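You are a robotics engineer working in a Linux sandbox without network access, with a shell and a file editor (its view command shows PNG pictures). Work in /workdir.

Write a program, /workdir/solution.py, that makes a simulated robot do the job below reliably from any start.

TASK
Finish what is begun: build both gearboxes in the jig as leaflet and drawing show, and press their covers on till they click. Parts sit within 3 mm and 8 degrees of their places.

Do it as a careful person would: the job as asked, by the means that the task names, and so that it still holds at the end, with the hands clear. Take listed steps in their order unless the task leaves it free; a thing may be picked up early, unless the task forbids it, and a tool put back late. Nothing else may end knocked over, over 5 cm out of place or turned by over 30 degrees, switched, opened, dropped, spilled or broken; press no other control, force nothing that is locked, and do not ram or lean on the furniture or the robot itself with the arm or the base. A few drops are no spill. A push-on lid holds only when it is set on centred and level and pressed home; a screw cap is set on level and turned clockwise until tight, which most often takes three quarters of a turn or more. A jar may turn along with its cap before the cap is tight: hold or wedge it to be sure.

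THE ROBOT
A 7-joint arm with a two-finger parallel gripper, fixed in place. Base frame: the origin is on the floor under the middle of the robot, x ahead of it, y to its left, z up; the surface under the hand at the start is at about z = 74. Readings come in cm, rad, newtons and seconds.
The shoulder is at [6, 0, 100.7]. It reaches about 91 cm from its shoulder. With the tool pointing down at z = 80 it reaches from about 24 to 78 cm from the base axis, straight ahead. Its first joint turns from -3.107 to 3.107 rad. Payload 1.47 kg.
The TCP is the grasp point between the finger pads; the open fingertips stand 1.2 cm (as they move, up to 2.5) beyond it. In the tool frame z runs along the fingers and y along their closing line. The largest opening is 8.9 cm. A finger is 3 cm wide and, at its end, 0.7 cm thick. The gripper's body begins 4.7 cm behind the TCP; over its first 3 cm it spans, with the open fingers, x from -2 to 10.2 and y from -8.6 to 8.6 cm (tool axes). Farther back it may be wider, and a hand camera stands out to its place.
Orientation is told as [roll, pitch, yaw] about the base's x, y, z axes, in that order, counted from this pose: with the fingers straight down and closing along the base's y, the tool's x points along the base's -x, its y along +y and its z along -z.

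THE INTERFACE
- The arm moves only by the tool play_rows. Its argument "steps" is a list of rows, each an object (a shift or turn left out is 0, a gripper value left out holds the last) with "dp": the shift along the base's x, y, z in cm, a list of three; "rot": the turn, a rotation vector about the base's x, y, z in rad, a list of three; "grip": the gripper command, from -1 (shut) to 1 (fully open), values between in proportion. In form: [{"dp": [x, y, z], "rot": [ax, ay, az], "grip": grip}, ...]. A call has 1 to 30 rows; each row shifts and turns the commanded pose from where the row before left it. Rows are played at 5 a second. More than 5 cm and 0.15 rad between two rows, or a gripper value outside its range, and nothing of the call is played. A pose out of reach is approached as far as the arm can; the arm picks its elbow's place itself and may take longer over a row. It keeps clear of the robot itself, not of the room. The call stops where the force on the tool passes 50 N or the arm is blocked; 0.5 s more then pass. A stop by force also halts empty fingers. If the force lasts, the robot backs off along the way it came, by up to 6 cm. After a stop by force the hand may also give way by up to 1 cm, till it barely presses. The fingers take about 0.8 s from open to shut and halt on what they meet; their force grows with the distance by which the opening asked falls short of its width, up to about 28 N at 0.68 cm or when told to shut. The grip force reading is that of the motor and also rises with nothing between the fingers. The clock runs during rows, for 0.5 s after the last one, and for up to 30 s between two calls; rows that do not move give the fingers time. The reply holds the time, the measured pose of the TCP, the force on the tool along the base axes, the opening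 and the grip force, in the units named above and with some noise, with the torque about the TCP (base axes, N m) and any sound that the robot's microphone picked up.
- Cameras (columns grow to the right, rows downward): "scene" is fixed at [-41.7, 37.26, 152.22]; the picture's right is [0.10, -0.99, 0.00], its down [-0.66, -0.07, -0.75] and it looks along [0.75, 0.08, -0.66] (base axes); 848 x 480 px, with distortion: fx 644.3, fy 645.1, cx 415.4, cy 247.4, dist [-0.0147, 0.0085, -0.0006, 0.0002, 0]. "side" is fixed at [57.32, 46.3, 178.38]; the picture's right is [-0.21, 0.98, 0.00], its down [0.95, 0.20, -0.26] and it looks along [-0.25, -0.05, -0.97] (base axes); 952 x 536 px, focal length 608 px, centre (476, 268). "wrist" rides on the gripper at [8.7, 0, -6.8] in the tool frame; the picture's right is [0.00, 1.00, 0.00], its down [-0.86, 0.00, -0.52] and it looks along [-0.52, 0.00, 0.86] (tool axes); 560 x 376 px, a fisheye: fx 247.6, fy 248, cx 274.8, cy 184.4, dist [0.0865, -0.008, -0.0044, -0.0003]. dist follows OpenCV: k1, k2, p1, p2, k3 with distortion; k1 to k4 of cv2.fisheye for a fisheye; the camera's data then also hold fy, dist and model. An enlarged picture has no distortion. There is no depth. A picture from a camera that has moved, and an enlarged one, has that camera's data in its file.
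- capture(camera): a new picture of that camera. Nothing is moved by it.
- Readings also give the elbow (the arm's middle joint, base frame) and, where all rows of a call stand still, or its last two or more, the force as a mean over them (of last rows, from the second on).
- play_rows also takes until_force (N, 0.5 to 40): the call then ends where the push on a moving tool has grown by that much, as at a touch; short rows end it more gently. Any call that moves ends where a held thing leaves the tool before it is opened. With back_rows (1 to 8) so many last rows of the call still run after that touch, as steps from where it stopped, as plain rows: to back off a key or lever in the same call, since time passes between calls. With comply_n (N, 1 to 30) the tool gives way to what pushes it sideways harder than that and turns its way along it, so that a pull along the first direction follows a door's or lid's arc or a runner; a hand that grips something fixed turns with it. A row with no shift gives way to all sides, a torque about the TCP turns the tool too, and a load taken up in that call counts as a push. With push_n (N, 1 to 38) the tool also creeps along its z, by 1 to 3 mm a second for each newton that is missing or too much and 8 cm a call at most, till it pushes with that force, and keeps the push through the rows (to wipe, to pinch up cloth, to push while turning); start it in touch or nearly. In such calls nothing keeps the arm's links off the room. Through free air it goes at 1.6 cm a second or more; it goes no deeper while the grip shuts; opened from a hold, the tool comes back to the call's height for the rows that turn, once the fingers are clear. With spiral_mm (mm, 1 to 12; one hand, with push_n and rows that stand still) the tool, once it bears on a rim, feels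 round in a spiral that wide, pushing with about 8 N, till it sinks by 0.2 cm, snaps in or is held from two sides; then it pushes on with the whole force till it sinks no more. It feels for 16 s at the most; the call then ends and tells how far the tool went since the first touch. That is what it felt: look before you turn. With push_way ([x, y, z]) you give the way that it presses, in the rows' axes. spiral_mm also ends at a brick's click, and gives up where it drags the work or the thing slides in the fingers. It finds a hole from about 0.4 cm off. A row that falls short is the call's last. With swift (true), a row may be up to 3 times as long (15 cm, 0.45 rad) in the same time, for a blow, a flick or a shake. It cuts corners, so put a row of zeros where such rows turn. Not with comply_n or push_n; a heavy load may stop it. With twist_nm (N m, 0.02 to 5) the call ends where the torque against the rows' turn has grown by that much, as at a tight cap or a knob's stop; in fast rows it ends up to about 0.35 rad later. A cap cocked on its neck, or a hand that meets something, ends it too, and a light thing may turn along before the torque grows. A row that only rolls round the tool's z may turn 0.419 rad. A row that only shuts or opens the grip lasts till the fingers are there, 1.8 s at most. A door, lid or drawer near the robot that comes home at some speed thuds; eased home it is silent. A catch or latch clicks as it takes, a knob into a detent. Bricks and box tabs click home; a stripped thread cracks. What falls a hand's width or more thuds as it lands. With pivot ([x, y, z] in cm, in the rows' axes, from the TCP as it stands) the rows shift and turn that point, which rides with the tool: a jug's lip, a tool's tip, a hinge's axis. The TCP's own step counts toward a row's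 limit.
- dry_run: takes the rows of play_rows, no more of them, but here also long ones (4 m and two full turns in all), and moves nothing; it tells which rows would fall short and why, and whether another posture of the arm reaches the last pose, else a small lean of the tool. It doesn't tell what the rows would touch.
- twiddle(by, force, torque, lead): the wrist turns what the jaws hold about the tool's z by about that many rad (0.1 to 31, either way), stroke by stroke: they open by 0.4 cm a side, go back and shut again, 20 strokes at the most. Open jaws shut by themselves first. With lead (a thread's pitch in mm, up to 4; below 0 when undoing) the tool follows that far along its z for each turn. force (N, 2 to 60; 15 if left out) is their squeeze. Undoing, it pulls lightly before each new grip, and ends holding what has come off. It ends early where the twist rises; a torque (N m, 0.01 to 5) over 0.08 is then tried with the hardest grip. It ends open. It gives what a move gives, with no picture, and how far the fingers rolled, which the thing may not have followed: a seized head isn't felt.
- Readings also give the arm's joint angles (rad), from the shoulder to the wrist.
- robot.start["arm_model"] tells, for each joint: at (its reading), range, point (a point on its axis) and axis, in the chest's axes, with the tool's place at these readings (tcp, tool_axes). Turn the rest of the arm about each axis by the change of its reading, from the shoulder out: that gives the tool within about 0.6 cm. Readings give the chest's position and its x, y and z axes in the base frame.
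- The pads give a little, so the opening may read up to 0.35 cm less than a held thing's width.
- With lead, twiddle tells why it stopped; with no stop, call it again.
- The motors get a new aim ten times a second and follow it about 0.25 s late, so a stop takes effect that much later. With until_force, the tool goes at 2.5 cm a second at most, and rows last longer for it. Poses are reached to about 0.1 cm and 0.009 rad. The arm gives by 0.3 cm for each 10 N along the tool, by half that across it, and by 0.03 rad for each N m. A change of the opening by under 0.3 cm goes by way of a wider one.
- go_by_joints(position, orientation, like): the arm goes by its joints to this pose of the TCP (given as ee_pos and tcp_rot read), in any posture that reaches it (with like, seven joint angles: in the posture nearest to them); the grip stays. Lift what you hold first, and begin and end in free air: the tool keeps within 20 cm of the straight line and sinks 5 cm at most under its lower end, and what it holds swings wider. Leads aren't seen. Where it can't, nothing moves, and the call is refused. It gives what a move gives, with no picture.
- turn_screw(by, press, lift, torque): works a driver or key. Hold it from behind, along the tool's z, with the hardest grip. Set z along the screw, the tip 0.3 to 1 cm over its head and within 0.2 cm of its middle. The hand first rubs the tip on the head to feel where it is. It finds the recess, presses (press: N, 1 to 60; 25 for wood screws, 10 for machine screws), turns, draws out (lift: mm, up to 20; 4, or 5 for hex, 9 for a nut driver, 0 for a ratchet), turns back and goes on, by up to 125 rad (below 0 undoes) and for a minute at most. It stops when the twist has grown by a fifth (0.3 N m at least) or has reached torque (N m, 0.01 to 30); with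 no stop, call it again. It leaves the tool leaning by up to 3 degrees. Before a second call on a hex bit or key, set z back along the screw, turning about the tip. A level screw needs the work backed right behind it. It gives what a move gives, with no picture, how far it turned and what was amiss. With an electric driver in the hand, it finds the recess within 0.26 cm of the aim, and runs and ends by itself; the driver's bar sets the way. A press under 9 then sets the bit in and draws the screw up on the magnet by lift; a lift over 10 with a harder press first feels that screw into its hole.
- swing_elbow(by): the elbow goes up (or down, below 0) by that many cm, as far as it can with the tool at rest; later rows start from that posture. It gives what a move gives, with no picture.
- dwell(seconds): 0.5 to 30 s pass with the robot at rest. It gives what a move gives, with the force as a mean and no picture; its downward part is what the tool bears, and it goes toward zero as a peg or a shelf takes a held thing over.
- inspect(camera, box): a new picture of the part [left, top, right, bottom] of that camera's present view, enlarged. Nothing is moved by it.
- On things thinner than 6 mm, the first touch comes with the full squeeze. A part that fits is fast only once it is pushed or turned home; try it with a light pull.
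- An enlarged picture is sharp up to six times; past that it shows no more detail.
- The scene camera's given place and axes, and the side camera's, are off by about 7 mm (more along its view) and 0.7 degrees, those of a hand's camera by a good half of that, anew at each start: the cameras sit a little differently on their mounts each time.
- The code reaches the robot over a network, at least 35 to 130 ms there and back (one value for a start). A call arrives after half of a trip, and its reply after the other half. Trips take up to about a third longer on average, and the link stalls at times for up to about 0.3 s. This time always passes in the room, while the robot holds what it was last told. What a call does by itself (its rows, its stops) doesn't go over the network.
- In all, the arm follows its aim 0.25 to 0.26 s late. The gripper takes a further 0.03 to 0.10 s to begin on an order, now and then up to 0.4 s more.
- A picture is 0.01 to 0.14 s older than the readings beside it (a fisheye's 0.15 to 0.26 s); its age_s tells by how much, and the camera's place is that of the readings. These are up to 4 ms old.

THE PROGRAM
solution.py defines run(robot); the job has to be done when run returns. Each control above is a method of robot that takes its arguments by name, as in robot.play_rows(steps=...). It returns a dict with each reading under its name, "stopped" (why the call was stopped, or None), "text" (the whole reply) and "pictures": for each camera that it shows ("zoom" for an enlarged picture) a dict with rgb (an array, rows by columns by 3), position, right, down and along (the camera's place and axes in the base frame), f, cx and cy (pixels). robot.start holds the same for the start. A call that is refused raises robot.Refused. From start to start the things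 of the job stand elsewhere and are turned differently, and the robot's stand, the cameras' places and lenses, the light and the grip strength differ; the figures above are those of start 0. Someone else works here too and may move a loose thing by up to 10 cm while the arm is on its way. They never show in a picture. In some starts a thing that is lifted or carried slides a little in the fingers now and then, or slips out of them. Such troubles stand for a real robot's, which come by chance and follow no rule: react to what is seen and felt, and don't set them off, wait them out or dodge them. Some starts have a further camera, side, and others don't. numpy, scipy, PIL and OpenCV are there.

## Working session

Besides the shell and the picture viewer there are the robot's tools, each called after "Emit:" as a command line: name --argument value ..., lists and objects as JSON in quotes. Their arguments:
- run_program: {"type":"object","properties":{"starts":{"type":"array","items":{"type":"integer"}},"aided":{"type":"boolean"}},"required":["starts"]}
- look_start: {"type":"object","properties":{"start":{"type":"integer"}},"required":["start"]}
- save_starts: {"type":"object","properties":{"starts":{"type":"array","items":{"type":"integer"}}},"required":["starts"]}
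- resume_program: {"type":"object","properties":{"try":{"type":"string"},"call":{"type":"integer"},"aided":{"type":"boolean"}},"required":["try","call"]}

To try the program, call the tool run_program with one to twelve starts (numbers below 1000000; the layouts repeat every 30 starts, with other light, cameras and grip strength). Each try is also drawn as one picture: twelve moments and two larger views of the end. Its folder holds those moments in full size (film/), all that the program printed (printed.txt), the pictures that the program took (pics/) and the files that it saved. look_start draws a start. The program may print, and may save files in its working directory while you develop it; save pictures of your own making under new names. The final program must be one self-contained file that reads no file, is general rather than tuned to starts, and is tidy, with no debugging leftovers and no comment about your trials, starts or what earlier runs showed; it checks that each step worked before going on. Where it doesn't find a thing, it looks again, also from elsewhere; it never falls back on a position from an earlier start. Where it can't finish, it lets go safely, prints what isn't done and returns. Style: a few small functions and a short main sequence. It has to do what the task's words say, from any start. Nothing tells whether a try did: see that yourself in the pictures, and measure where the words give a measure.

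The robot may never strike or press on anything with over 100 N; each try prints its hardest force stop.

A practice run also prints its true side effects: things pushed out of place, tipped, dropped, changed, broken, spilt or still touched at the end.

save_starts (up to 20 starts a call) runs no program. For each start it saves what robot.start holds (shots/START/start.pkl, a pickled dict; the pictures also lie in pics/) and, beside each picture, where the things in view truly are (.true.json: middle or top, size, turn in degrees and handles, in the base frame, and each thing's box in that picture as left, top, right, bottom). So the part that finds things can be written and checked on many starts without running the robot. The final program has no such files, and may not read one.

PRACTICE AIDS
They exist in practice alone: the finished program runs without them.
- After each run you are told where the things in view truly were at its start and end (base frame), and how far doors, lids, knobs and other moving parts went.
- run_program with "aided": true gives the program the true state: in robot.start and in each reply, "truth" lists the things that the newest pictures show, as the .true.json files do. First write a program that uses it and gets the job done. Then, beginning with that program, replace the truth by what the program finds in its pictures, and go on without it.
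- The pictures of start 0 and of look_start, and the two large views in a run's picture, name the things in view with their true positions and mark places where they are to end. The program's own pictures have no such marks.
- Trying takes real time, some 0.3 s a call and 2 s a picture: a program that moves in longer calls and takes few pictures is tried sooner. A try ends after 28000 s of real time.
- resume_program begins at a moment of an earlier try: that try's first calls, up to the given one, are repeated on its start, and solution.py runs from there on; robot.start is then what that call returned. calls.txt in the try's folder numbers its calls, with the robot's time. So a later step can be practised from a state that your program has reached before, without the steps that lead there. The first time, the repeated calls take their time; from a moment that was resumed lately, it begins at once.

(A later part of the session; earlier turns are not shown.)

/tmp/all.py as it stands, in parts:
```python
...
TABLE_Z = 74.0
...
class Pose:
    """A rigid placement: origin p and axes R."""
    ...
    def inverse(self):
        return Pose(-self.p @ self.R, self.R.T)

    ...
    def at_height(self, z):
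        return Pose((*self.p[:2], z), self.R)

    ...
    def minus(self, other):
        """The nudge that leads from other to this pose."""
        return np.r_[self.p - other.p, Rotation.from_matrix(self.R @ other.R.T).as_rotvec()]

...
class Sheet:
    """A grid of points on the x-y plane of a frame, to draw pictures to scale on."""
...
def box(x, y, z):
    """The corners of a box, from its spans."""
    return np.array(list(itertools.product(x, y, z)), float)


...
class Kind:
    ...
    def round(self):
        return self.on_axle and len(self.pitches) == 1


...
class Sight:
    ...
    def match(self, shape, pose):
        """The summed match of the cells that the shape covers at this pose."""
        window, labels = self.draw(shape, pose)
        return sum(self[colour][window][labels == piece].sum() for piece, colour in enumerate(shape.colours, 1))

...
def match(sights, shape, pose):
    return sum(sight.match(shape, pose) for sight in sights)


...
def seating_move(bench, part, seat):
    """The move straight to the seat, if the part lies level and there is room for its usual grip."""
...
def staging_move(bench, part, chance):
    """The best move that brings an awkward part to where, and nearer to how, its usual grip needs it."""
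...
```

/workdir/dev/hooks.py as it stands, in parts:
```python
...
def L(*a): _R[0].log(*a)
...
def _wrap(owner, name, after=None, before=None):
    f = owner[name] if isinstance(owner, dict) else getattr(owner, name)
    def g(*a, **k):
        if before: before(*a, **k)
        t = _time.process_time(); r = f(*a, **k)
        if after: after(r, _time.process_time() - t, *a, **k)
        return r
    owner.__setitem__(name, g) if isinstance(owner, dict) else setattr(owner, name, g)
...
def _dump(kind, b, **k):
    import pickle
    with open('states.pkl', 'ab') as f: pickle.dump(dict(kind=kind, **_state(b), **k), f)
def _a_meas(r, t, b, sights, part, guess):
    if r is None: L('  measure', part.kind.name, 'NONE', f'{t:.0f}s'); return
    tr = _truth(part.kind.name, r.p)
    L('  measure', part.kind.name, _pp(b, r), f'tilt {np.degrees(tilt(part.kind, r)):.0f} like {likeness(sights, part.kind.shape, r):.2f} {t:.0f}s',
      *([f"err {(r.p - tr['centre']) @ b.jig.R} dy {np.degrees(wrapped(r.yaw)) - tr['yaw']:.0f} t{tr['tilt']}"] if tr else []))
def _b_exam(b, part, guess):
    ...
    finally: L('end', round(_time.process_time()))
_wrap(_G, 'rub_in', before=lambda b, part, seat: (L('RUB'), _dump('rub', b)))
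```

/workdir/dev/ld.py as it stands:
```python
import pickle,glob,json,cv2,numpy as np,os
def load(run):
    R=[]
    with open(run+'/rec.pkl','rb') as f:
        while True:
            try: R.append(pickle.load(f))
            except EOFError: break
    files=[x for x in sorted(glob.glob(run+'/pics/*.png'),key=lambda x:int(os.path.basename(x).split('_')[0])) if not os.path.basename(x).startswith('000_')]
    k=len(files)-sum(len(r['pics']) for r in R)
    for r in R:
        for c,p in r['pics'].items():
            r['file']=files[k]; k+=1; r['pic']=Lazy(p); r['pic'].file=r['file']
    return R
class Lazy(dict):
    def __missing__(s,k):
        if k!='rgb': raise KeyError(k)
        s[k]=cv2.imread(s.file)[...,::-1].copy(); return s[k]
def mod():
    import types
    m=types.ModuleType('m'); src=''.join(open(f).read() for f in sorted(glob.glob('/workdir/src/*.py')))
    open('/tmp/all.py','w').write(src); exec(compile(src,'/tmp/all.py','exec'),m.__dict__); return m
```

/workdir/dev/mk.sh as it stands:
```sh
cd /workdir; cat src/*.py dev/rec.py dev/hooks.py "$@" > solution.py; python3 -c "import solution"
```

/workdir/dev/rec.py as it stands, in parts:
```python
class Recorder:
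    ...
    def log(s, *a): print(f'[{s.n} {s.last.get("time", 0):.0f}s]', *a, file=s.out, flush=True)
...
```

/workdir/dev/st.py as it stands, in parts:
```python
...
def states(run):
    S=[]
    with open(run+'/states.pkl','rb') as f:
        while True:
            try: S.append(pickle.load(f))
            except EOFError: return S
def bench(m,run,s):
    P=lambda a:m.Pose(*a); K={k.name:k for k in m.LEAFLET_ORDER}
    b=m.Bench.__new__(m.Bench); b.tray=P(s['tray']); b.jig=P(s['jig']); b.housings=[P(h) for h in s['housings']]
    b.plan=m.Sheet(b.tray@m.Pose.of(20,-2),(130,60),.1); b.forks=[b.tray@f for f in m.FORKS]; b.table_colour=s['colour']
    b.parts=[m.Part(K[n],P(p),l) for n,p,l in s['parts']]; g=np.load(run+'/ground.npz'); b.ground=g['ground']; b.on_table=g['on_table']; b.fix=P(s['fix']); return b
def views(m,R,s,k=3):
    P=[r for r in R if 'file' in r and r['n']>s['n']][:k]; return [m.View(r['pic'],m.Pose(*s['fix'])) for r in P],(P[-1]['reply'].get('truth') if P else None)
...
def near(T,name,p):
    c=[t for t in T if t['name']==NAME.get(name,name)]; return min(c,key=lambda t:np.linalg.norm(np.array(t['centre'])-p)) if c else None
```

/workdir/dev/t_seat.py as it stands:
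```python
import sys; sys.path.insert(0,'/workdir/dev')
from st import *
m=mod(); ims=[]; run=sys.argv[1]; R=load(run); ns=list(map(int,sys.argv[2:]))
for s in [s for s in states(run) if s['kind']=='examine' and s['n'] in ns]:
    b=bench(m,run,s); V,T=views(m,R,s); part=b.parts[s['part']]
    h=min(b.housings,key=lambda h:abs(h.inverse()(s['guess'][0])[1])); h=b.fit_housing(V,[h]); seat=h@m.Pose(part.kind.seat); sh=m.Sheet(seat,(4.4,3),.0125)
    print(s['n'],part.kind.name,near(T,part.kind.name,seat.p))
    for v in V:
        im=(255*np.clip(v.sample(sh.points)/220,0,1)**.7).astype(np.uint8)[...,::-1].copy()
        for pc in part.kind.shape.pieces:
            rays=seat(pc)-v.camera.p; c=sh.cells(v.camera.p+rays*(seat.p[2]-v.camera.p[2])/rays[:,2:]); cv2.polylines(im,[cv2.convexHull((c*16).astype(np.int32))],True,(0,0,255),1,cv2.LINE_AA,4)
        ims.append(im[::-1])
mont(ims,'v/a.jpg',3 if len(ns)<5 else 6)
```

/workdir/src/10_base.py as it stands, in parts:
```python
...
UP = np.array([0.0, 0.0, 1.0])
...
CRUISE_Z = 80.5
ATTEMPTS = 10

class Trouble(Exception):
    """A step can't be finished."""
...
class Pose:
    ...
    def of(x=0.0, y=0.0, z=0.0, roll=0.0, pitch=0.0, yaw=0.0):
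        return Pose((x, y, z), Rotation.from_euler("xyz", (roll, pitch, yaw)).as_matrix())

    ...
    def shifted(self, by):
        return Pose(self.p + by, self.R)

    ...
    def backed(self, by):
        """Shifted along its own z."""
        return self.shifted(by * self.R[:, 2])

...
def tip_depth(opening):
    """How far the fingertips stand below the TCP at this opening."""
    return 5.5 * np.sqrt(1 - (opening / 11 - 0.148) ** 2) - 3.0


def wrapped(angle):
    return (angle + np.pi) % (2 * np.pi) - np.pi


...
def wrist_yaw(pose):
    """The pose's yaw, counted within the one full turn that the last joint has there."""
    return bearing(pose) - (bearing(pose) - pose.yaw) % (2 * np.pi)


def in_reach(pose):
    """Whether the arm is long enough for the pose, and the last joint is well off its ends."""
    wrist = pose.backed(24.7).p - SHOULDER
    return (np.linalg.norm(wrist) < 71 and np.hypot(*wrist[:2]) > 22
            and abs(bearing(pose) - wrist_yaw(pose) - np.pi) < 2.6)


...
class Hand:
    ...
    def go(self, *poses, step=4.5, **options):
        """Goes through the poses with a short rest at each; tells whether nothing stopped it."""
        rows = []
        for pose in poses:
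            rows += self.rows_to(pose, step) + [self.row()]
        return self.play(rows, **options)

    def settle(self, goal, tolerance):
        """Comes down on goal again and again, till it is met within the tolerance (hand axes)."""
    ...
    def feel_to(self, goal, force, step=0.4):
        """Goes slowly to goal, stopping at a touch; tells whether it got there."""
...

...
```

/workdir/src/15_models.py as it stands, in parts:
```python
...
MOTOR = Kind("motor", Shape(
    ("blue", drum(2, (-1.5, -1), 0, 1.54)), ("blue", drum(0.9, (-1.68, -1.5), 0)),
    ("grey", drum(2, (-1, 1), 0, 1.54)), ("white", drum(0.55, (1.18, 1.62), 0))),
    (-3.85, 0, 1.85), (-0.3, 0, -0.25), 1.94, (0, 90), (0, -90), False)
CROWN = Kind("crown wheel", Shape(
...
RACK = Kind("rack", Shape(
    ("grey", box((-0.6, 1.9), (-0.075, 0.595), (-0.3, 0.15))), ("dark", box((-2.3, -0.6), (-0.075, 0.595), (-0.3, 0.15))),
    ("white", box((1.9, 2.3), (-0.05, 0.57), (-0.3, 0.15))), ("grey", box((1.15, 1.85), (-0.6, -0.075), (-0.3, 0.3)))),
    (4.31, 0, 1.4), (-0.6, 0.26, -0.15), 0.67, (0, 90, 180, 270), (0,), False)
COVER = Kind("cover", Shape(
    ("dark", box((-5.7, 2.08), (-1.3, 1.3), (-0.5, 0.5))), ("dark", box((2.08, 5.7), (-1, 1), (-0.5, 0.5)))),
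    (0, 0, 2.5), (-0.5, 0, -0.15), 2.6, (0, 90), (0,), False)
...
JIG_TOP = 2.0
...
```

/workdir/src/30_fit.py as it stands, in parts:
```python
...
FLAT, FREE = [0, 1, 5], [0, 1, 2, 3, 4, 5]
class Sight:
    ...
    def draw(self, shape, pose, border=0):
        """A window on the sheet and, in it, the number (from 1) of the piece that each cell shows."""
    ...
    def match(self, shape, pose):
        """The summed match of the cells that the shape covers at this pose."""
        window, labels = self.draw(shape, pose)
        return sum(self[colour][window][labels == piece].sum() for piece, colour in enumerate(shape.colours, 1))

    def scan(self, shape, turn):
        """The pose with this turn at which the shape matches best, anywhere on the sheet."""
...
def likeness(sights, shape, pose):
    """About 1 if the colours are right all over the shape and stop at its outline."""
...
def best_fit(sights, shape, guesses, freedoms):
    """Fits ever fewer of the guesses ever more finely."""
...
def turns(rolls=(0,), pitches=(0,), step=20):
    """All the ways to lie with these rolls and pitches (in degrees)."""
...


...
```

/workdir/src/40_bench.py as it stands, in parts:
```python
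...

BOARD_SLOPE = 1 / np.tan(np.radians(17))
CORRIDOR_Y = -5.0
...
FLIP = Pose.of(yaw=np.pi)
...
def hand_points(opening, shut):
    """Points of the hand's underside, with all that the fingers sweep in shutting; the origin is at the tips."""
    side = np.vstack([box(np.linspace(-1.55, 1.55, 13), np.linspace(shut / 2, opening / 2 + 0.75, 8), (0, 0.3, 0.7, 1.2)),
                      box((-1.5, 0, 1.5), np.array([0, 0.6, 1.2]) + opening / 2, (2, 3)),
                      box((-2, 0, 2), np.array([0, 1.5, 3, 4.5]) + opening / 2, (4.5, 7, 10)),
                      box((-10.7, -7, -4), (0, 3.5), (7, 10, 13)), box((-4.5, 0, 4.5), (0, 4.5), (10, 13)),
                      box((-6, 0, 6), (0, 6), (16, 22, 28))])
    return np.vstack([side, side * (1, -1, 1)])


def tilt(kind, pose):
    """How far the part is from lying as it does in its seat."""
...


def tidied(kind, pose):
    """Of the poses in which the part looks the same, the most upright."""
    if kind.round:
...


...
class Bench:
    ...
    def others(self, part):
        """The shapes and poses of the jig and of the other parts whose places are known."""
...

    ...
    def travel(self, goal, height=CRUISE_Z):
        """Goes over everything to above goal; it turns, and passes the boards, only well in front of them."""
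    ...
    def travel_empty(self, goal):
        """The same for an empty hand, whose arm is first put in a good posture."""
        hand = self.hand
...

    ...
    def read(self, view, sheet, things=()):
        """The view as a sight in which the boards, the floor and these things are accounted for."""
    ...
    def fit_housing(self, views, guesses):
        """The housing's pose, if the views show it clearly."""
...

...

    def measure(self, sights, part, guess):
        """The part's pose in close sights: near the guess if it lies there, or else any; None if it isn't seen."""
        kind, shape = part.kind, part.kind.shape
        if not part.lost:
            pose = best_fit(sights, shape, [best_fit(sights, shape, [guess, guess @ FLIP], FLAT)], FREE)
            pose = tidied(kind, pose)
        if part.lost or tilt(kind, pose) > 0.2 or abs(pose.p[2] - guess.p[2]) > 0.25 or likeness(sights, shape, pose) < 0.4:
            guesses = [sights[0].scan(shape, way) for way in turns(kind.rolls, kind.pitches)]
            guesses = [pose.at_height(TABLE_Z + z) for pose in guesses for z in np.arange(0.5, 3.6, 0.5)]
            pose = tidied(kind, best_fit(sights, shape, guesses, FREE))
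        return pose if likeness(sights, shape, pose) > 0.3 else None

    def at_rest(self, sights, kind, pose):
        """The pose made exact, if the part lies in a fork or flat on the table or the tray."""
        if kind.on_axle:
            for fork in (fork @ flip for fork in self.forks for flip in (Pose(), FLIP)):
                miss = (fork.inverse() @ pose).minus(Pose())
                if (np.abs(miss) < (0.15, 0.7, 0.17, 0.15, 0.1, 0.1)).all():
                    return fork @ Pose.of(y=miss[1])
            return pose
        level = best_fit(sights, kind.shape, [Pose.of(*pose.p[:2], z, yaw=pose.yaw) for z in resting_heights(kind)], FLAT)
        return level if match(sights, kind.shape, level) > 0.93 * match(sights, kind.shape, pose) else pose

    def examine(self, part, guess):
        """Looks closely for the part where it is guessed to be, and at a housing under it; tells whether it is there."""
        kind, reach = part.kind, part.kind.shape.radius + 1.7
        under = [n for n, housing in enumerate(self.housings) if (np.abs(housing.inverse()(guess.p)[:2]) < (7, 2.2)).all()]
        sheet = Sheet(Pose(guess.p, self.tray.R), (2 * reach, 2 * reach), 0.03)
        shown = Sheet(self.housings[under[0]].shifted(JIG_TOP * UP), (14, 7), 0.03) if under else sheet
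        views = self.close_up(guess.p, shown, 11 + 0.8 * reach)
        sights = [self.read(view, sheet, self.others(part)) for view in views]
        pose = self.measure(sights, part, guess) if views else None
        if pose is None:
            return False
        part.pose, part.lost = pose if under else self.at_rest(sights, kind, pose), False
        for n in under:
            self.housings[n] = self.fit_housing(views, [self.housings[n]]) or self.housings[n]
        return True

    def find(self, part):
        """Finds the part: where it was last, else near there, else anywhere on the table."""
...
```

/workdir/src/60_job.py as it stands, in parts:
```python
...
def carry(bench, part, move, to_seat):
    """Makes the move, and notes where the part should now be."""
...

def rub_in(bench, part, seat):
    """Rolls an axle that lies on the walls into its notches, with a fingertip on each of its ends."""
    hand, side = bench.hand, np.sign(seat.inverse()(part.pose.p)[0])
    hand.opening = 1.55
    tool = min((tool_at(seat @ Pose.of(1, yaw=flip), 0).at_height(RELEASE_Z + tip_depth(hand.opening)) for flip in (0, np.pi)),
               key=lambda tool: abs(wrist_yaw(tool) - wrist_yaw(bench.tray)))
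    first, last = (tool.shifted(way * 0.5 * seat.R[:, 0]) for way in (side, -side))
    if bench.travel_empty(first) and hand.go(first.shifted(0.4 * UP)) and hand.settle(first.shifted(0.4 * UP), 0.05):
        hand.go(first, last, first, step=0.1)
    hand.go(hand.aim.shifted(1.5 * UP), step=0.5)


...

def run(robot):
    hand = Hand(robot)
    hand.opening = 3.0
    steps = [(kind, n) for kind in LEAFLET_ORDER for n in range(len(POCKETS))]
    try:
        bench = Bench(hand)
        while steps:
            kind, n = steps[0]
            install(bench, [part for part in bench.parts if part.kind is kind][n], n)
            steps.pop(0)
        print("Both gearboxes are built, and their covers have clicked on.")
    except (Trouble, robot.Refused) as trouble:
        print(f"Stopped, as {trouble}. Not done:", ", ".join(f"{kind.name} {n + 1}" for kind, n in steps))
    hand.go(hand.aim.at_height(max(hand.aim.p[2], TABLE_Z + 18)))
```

```bash
cd /workdir && python3 - <<'EOF'
def sub(path, old, new, count=1):
    s=open(path).read(); assert old in s, (path, old); open(path,'w').write(s.replace(old,new,count))
N='src/40_bench.py'
s=open(N).read(); a=s.index("    side = np.vstack([box(np.linspace(-1.55"); b=s.index("    return np.vstack([side, side")
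s=s[:a]+'''    pad = opening / 2
    side = np.vstack([box(np.linspace(-1.6, 1.6, 13), np.linspace(shut / 2, pad + 0.8, 8), (0, 0.3, 0.8, 1.5, 3)),
                      box((-0.9, 0, 0.9), (pad + 1.1, pad + 1.4), (0.85, 2.5, 4)), box((-0.6, 0.6), (pad + 4.2,), (7,)),
                      box((-3, 0, 3), (0, 5.1), (7.2, 10, 14)), box((-10.7, -7, 5.7), (0, 1.4), (9, 12.6)),
                      box((-6, 0, 6), (0, 6), (18, 24, 30))])
'''+s[b:]
s=s.replace("np.radians(17)","np.radians(19)")
a=s.index("    def measure("); b=s.index("    def at_rest(")
s=s[:a]+'''    def measure(self, sights, part, guess, least):
        """The part's pose in close sights: near the guess if it lies there, or else any; None if it isn't seen."""
        kind, shape = part.kind, part.kind.shape
        if not part.lost:
            pose = best_fit(sights, shape, [best_fit(sights, shape, [guess, guess @ FLIP], FLAT)], FREE)
            pose = tidied(kind, pose)
            if tilt(kind, pose) < 0.3 and abs(pose.p[2] - guess.p[2]) < 0.45 and likeness(sights, shape, pose) > 1.4 * least:
                return pose
        guesses = [sights[0].scan(shape, way) for way in turns(kind.rolls, kind.pitches)]
        guesses = [pose.at_height(TABLE_Z + z) for pose in guesses for z in np.arange(0.5, 3.6, 0.5)]
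        pose = tidied(kind, best_fit(sights, shape, guesses, FREE))
        return pose if likeness(sights, shape, pose) > least else None

'''+s[b:]
s=s.replace("pose = self.measure(sights, part, guess) if views else None","pose = self.measure(sights, part, guess, 0.15 if under else 0.3) if views else None")
open(N,'w').write(s)
sub('src/30_fit.py','''        window, labels = self.draw(shape, pose)
        return sum(self[colour][window][labels == piece].sum() for piece, colour in enumerate(shape.colours, 1))
''','''        window, labels = self.draw(shape, pose)
        scale = (self.eye[2] - pose.p[2]) / (self.eye[2] - self.sheet.frame.p[2])
        return scale ** 2 * sum(self[colour][window][labels == piece].sum() for piece, colour in enumerate(shape.colours, 1))
''')
sub('dev/hooks.py',"def _a_meas(r, t, b, sights, part, guess):","def _a_meas(r, t, b, sights, part, guess, least):")
EOF
cat > dev/t_in.py <<'EOF'
import sys; sys.path.insert(0,'/workdir/dev')
from st import *
m=mod()
for run in sys.argv[1:]:
  R=load(run)
  for s in [s for s in states(run) if s['kind']=='examine']:
    b=bench(m,run,s); g=m.Pose(*s['guess']); H=[i for i,h in enumerate(b.housings) if (np.abs(h.inverse()(g.p)[:2])<(7,2.2)).all()]
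    part=b.parts[s['part']]
    if not H or part.lost: continue
    V,T=views(m,R,s); r=part.kind.shape.radius+1.7; sh=m.Sheet(m.Pose(g.p,b.tray.R),(2*r,2*r),.03); S=[b.read(v,sh,b.others(part)) for v in V]
    p=b.measure(S,part,g,.15)
    if p is None: print(s['n'],part.kind.name,None); continue
    seat=b.fit_housing(V,[b.housings[H[0]]])@m.Pose(part.kind.seat); q=seat.inverse()@p; t=near(T,part.kind.name,p.p)
    print(s['n'],part.kind.name[:5],q.p,np.degrees(q.minus(m.Pose())[3:]).round(),f"like {m.likeness(S,part.kind.shape,p):.2f} true z {t['centre'][2]} t{t['tilt']}")
EOF
python3 dev/t_in.py runs/018_start2 runs/017_start2 | head -32
```

```text
0 stop  [-3.93 -1.12 -2.14] [-10.  82. 157.] like 0.45 true z 75.5 t90
53 stop  [-0.09 -0.09  0.31] [0. 9. 0.] like 0.63 true z 76.0 t90
67 stop  [-0.01 -0.05  0.13] [3. 5. 2.] like 0.61 true z 75.7 t90
81 stop  [-0.   -0.02  0.12] [-0. -0.  0.] like 0.60 true z 75.7 t90
126 stop  [ 0.02 -0.05  0.14] [-1. -7.  0.] like 0.58 true z 75.7 t90
140 stop  [ 0.01 -0.04  0.06] [-0. -5. -0.] like 0.63 true z 75.7 t90
175 step  [0.05 0.   0.07] [ 1. -0. -1.] like 0.29 true z 75.8 t90
222 step  [ 0.07 -0.08  0.03] [-9.  0. -5.] like 0.26 true z 75.8 t90
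276 step  [ 0.04 -0.02  0.05] [-3.  0. -2.] like 0.30 true z 75.8 t90
313 step  [ 0.04 -0.05  0.14] [ 1. -0. -1.] like 0.33 true z 75.8 t90
347 cam w [ 0.01 -0.04  0.07] [-0.  0. -1.] like 0.39 true z 75.8 t90
381 cam w [ 0.02  0.02 -0.  ] [1. 0. 0.] like 0.40 true z 75.8 t90
416 rack [-0.03 -0.    0.04] [5. 0. 1.] like 0.54 true z 75.4 t0
449 rack [-0.02 -0.03  0.04] [ 8. -1.  0.] like 0.52 true z 75.4 t0
108 motor [-0.04 -0.   -0.11] [-0.  4. -0.] like 0.54 true z 75.9 t6
140 motor [ 0.11  0.   -0.21] [ 1. -4. -1.] like 0.58 true z 75.9 t0
177 crown [-0.04  0.03  0.17] [-8.  0. -7.] like 0.74 true z 76.0 t97
232 crown [ 0.05 -0.05  0.03] [-1.  0. -1.] like 0.69 true z 75.8 t90
268 crown [-0.15 -0.03  0.31] [-1.  0. -0.] like 0.69 true z 76.1 t90
284 crown [-0.21 -0.02  0.28] [-0. -0.  0.] like 0.69 true z 76.1 t90
301 crown [-0.21 -0.05  0.32] [-1. -0.  0.] like 0.71 true z 76.1 t90
359 crown [0.02 0.01 0.05] [-0.  0. -0.] like 0.69 true z 75.8 t90
393 stop  [-0.13 -0.03  0.33] [-0. -0. -0.] like 0.68 true z 76.0 t90
402 stop  [-0.17 -0.03  0.37] [1. 0. 0.] like 0.69 true z 76.0 t90
411 stop  [-0.13 -0.    0.38] [-0.  2. -0.] like 0.70 true z 76.0 t90
420 stop  [-0.13 -0.03  0.33] [1. 1. 0.] like 0.71 true z 76.0 t90
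429 stop  [-0.13 -0.    0.36] [1. 3. 0.] like 0.68 true z 76.0 t90
438 stop  [-0.12 -0.02  0.31] [ 0. -0. -0.] like 0.74 true z 76.0 t90
447 stop  [-0.13 -0.    0.33] [-1. -0. -0.] like 0.70 true z 76.0 t90
456 stop  [-0.13  0.    0.35] [-1.  1. -0.] like 0.71 true z 76.0 t90
465 stop  [-0.13 -0.02  0.3 ] [-1. -1. -1.] like 0.69 true z 76.0 t90
```

```bash
cd /workdir && python3 - <<'EOF'
import sys; sys.path.insert(0,'/workdir/dev')
from st import *
for run in ('runs/017_start2','runs/018_start2','runs/017_start0'):
    R=load(run); last={}
    for r in R:
        for t in r['reply'].get('truth') or []:
            if t['name']=='can motor' and t['centre'][2]>75.5 and r['name']=='inspect':
                k=round(t['centre'][1]/3); v=(t['centre'],t['yaw'],t['tilt'],t['foot_top_z'])
                if last.get(k,(0,0,0,0))[1:]!=v[1:]: print(run[5:],r['n'],v)
                last[k]=v
EOF
python3 dev/t_seat.py runs/017_start0 112 143
```

```text
017_start2 111 ([37.1, 36.9, 75.9], -45.0, 6, [75.0, 76.9])
017_start2 143 ([40.3, 39.9, 75.9], -46.0, 0, [75.1, 76.6])
017_start2 180 ([37.1, 36.9, 75.9], -45.0, 6, [75.0, 76.8])
017_start2 211 ([37.1, 36.9, 75.9], -45.0, 6, [75.0, 76.9])
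017_start2 287 ([40.1, 39.9, 75.9], -45.0, 0, [75.1, 76.6])
017_start2 362 ([40.1, 39.9, 75.9], -44.0, 0, [75.1, 76.6])
018_start2 3 ([40.3, 40.0, 75.9], -46.0, 6, [75.0, 76.9])
018_start2 3 ([37.3, 36.9, 75.9], -45.0, 0, [75.1, 76.6])
018_start2 143 ([40.2, 40.2, 75.9], -45.0, 6, [75.0, 76.9])
018_start2 200 ([40.2, 40.1, 75.9], -45.0, 5, [75.0, 76.9])
018_start2 288 ([40.3, 40.0, 75.9], -45.0, 0, [75.1, 76.6])
017_start0 115 ([33.2, 40.0, 75.9], -44.0, 6, [75.0, 76.9])
017_start0 146 ([30.2, 36.7, 75.9], -47.0, 0, [75.1, 76.6])
112 motor {'name': 'can motor', 'centre': [33.2, 40.0, 75.9], 'size': [3.2, 1.9, 1.5], 'yaw': -44.0, 'tilt': 6, 'foot_top_z': [75.0, 76.9]}
143 motor {'name': 'can motor', 'centre': [30.2, 36.7, 75.9], 'size': [3.2, 1.9, 1.5], 'yaw': -47.0, 'tilt': 0, 'foot_top_z': [75.1, 76.6]}
```

View /workdir/v/a.jpg

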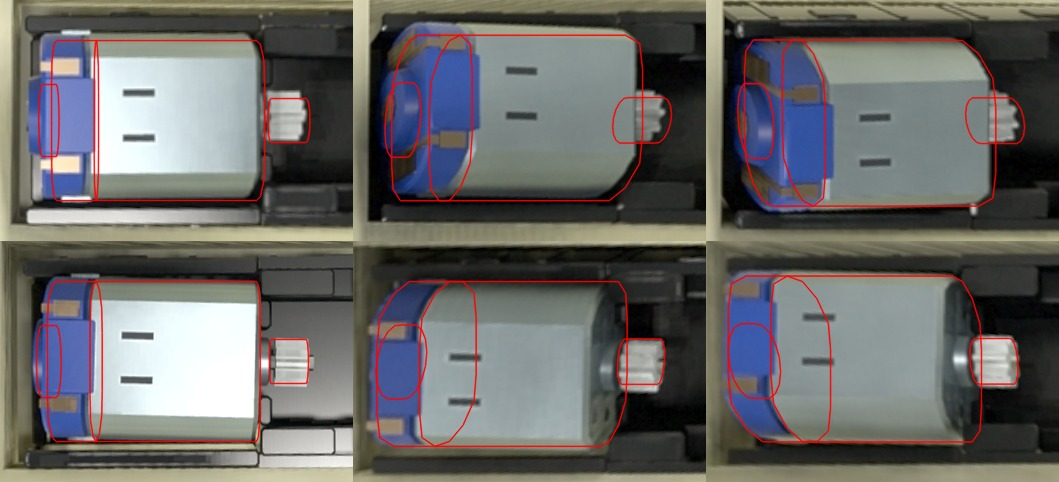

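```bash
cd /workdir && python3 - <<'EOF'
def sub(path, old, new, count=1):
    s=open(path).read(); assert old in s, (path, old); open(path,'w').write(s.replace(old,new,count))
J='src/60_job.py'
s=open(J).read(); a=s.index("def rub_in("); b=s.index("def run(")
s=s[:a]+'''def fingertips_on(bench, frame):
    """The tool's pose with its fingertips at the frame, the handier way round."""
    tools = [(frame @ flip).backed(tip_depth(bench.hand.opening)) for flip in (Pose(), FLIP)]
    return min(tools, key=lambda tool: abs(wrist_yaw(tool) - bench.hand.yaw) + 9 * (not in_reach(tool)))


def feel_height(bench, frame):
    """How far above the frame the fingertips are held up, when they are told to go a little below it."""
    hand, tool = bench.hand, fingertips_on(bench, frame)
    bench.travel(tool, tool.p[2] + 1.2)
    hand.go(tool.shifted(0.6 * UP))
    hand.go(tool.shifted(-0.15 * UP), step=0.15)
    return hand.pose.p[2] - tool.p[2]


def rub_in(bench, part, n):
    """Rubs a motor or an axle that may have caught on an edge toward its seat; tells whether it then feels down."""
    hand, housing, x = bench.hand, bench.housings[n], part.kind.seat[0]
    off = housing.inverse()(part.pose.p)[0] - x
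    if part.kind.on_axle:
        hand.opening, top, strokes = 1.55, Pose.of(x + 1, 0, JIG_TOP), np.copysign(0.5, off) * np.array([1, -1, 1])
    else:
        hand.opening, top, strokes = 0.4, Pose.of(x, 0, JIG_TOP + 0.6), np.copysign(0.25, off - 0.15) * np.array([1, -1])
    path = [fingertips_on(bench, housing @ top @ Pose.of(stroke, 0, 0.08)) for stroke in strokes]
    start = path[0].shifted(0.5 * UP)
    if not (bench.travel_empty(start) and hand.go(start.shifted(UP)) and hand.feel_to(start, 5) and hand.settle(start, 0.05)):
        return False
    hand.go(*path, step=0.1)
    height = feel_height(bench, housing @ top)
    hand.opening = 1.55
    return height - feel_height(bench, housing @ Pose.of(3.7, 0, JIG_TOP)) < 0.09


def press_home(bench, seat, heard):
    """Presses on the cover with the fingertips; tells whether it has clicked and lies at its height."""
    hand = bench.hand
    hand.opening = 0.8
    for x, force in ((-0.5, 12), (-3.5, 20), (3.5, 20), (-0.5, 30)):
        top = fingertips_on(bench, seat @ Pose.of(x, 0, 0.5))
        bench.travel(top, top.p[2] + 1.5)
        hand.go(top.shifted(0.7 * UP))
        hand.feel_to(top.shifted(-1.5 * UP), force, step=0.12)
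        gap = hand.pose.p[2] - top.p[2]
        hand.go(top.shifted(1.5 * UP))
        if abs(gap) < 0.15 and any("snap" in sound or "click" in sound for sound in hand.sounds[heard:]):
            return True
    return False


def is_seated(part, seat):
    """Whether both ends of the part, or of its axle, are plainly down where they belong."""
    lying = seat.inverse() @ part.pose
    ends = np.outer((1, -1), (0, 1.1, 0) if part.kind.on_axle else (1.5, 0, 0))
    misses = lying(ends) - ends
    along, up = {MOTOR: (0.1, 0.08), RACK: (0.25, 0.2), COVER: (0.25, 0.2)}.get(part.kind, (0.12, 0.15))
    return (np.abs(misses) < (along, 0.2, 0.4)).all() and misses[:, 2].max() < up and tilt(part.kind, lying) < 0.3


def is_nearly_seated(part, seat):
    """Whether the part is a motor or a wheel that lies in its seat or on the edges round it."""
    miss = (seat.inverse() @ part.pose).minus(Pose())
    return part.kind not in (RACK, COVER) and (np.abs(miss) < (0.6, 0.4, 0.5, 0.3, 0.5, 0.4)).all()


def install(bench, part, n):
    """Brings the part to its seat in housing n, and makes sure that it sits there."""
    rng, heard, rubs, felt_down = np.random.default_rng(0), len(bench.hand.sounds), 0, False
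    for attempt in range(ATTEMPTS):
        seat = bench.housings[n] @ Pose(part.kind.seat)
        if part.kind is COVER and not part.lost and is_seated(part, seat):
            if press_home(bench, seat, heard):
                return
            move = None
        else:
            bench.find(part)
            seat = bench.housings[n] @ Pose(part.kind.seat)
            if part.kind is not COVER and is_seated(part, seat) or felt_down and is_nearly_seated(part, seat):
                return
            if is_nearly_seated(part, seat) and rubs < 3:
                rubs, felt_down = rubs + 1, rub_in(bench, part, n)
                continue
            move = seating_move(bench, part, seat)
        aside = None if move else staging_move(bench, part, lambda: rng.random() * 0.1 * attempt)
        if move or aside:
            carry(bench, part, move or aside, to_seat=bool(move))
            rubs, felt_down = 0, False
    raise Trouble(f"a {part.kind.name} couldn't be brought to its seat")


'''+s[b:]
open(J,'w').write(s)
sub('src/15_models.py',"(-3.85, 0, 1.85)","(-3.83, 0, 1.85)")
sub('src/10_base.py',"ATTEMPTS = 10","ATTEMPTS = 12")
N='src/40_bench.py'
sub(N,'''        return pose if likeness(sights, shape, pose) > least else None
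''','''        floor = TABLE_Z + 1.1 * (np.abs(self.jig.inverse()(pose.p)[:2]) < (6, 4)).all()
        return pose if likeness(sights, shape, pose) > least and pose.p[2] > floor + 0.05 else None
''')
H='dev/hooks.py'
sub(H,"_wrap(_G, 'rub_in', before=lambda b, part, seat: (L('RUB'), _dump('rub', b)))","_wrap(_G, 'rub_in', lambda r, t, b, part, n: L('  RUB', r, _HT[-2:]), lambda b, part, n: _dump('rub', b))\n_HT = []\n_wrap(_G, 'feel_height', lambda r, t, b, f: _HT.append(round(float(r), 2)))")
sub(H,"""*([f"err {(r.p - tr['centre']) @ b.jig.R} dy {np.degrees(wrapped(r.yaw)) - tr['yaw']:.0f} t{tr['tilt']}"] if tr else []))""","""*([f"err {np.linalg.norm(r.p - tr['centre']):.1f} z{tr['centre'][2] - 74:.1f} t{tr['tilt']}"] if tr else []))""")
EOF
cat > dev/brief.py <<'EOF'
"""one line per step, only with the unusual things"""
import sys,re
for run in sys.argv[1:]:
    try: T=open(run+'/log.txt').read().splitlines()
    except OSError: print(run,'no log'); continue
    out=[]; cur=None
    for l in T:
        n=re.match(r'\[(\d+) (\d+)s\] *(.*)',l)
        if not n: continue
        k,t,x=n.groups()
        if x.startswith('install'): cur=[x[8:12].strip()+x[-1]]; out.append(cur); continue
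        if cur is None:
            if 'LOST' in x or 'none' in x or x.startswith('#'): out.append(['init:',k,x[:60] if 'LOST' not in x else 'LOST '+' '.join(re.findall(r'(\w+) +LOST',x))])
            continue
        if x.startswith('STAGE'): cur.append(f"{k}:stage{'R'*('ROUGH' in x)}")
        elif x.startswith('RUB'): cur.append(f"{k}:rub{x[4]}{x[x.index('['):].replace(' ','')}")
        elif x.startswith('SWEEP'): cur.append(f'{k}:sweep')
        elif x.startswith('#'):
            if 'OUT OF' in x: cur.append(f'{k}:REACH')
            elif 'blocked' in x or '50 N' in x or 'passed' in x: cur.append(f'{k}:BLOCK')
            elif 'as much as was asked' in x and 'snap' not in x: cur.append(f'{k}:touch')
            elif 'thud' in x: cur.append(f'{k}:thud')
        else:
            for w in ('DROPPED','NO MOVE','PICK FAILED','NONE','SETTLE','PRESS FAILED','HOUSING none'):
                if w in x: cur.append(f'{k}:{w}')
            e=re.search(r'err (\d+\.\d) ',x)
            if e and 'measure' in x and float(e[1])>.35: cur.append(f'{k}:ERR{e[1]}')
    print('==',run[5:],T[-1],open(run+'/printed.txt').read()[:60].strip())
    print('   ',' | '.join(' '.join(c[:22]) for c in out if len(c)>1))
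EOF
bash dev/mk.sh
```

```text
(no output)
```

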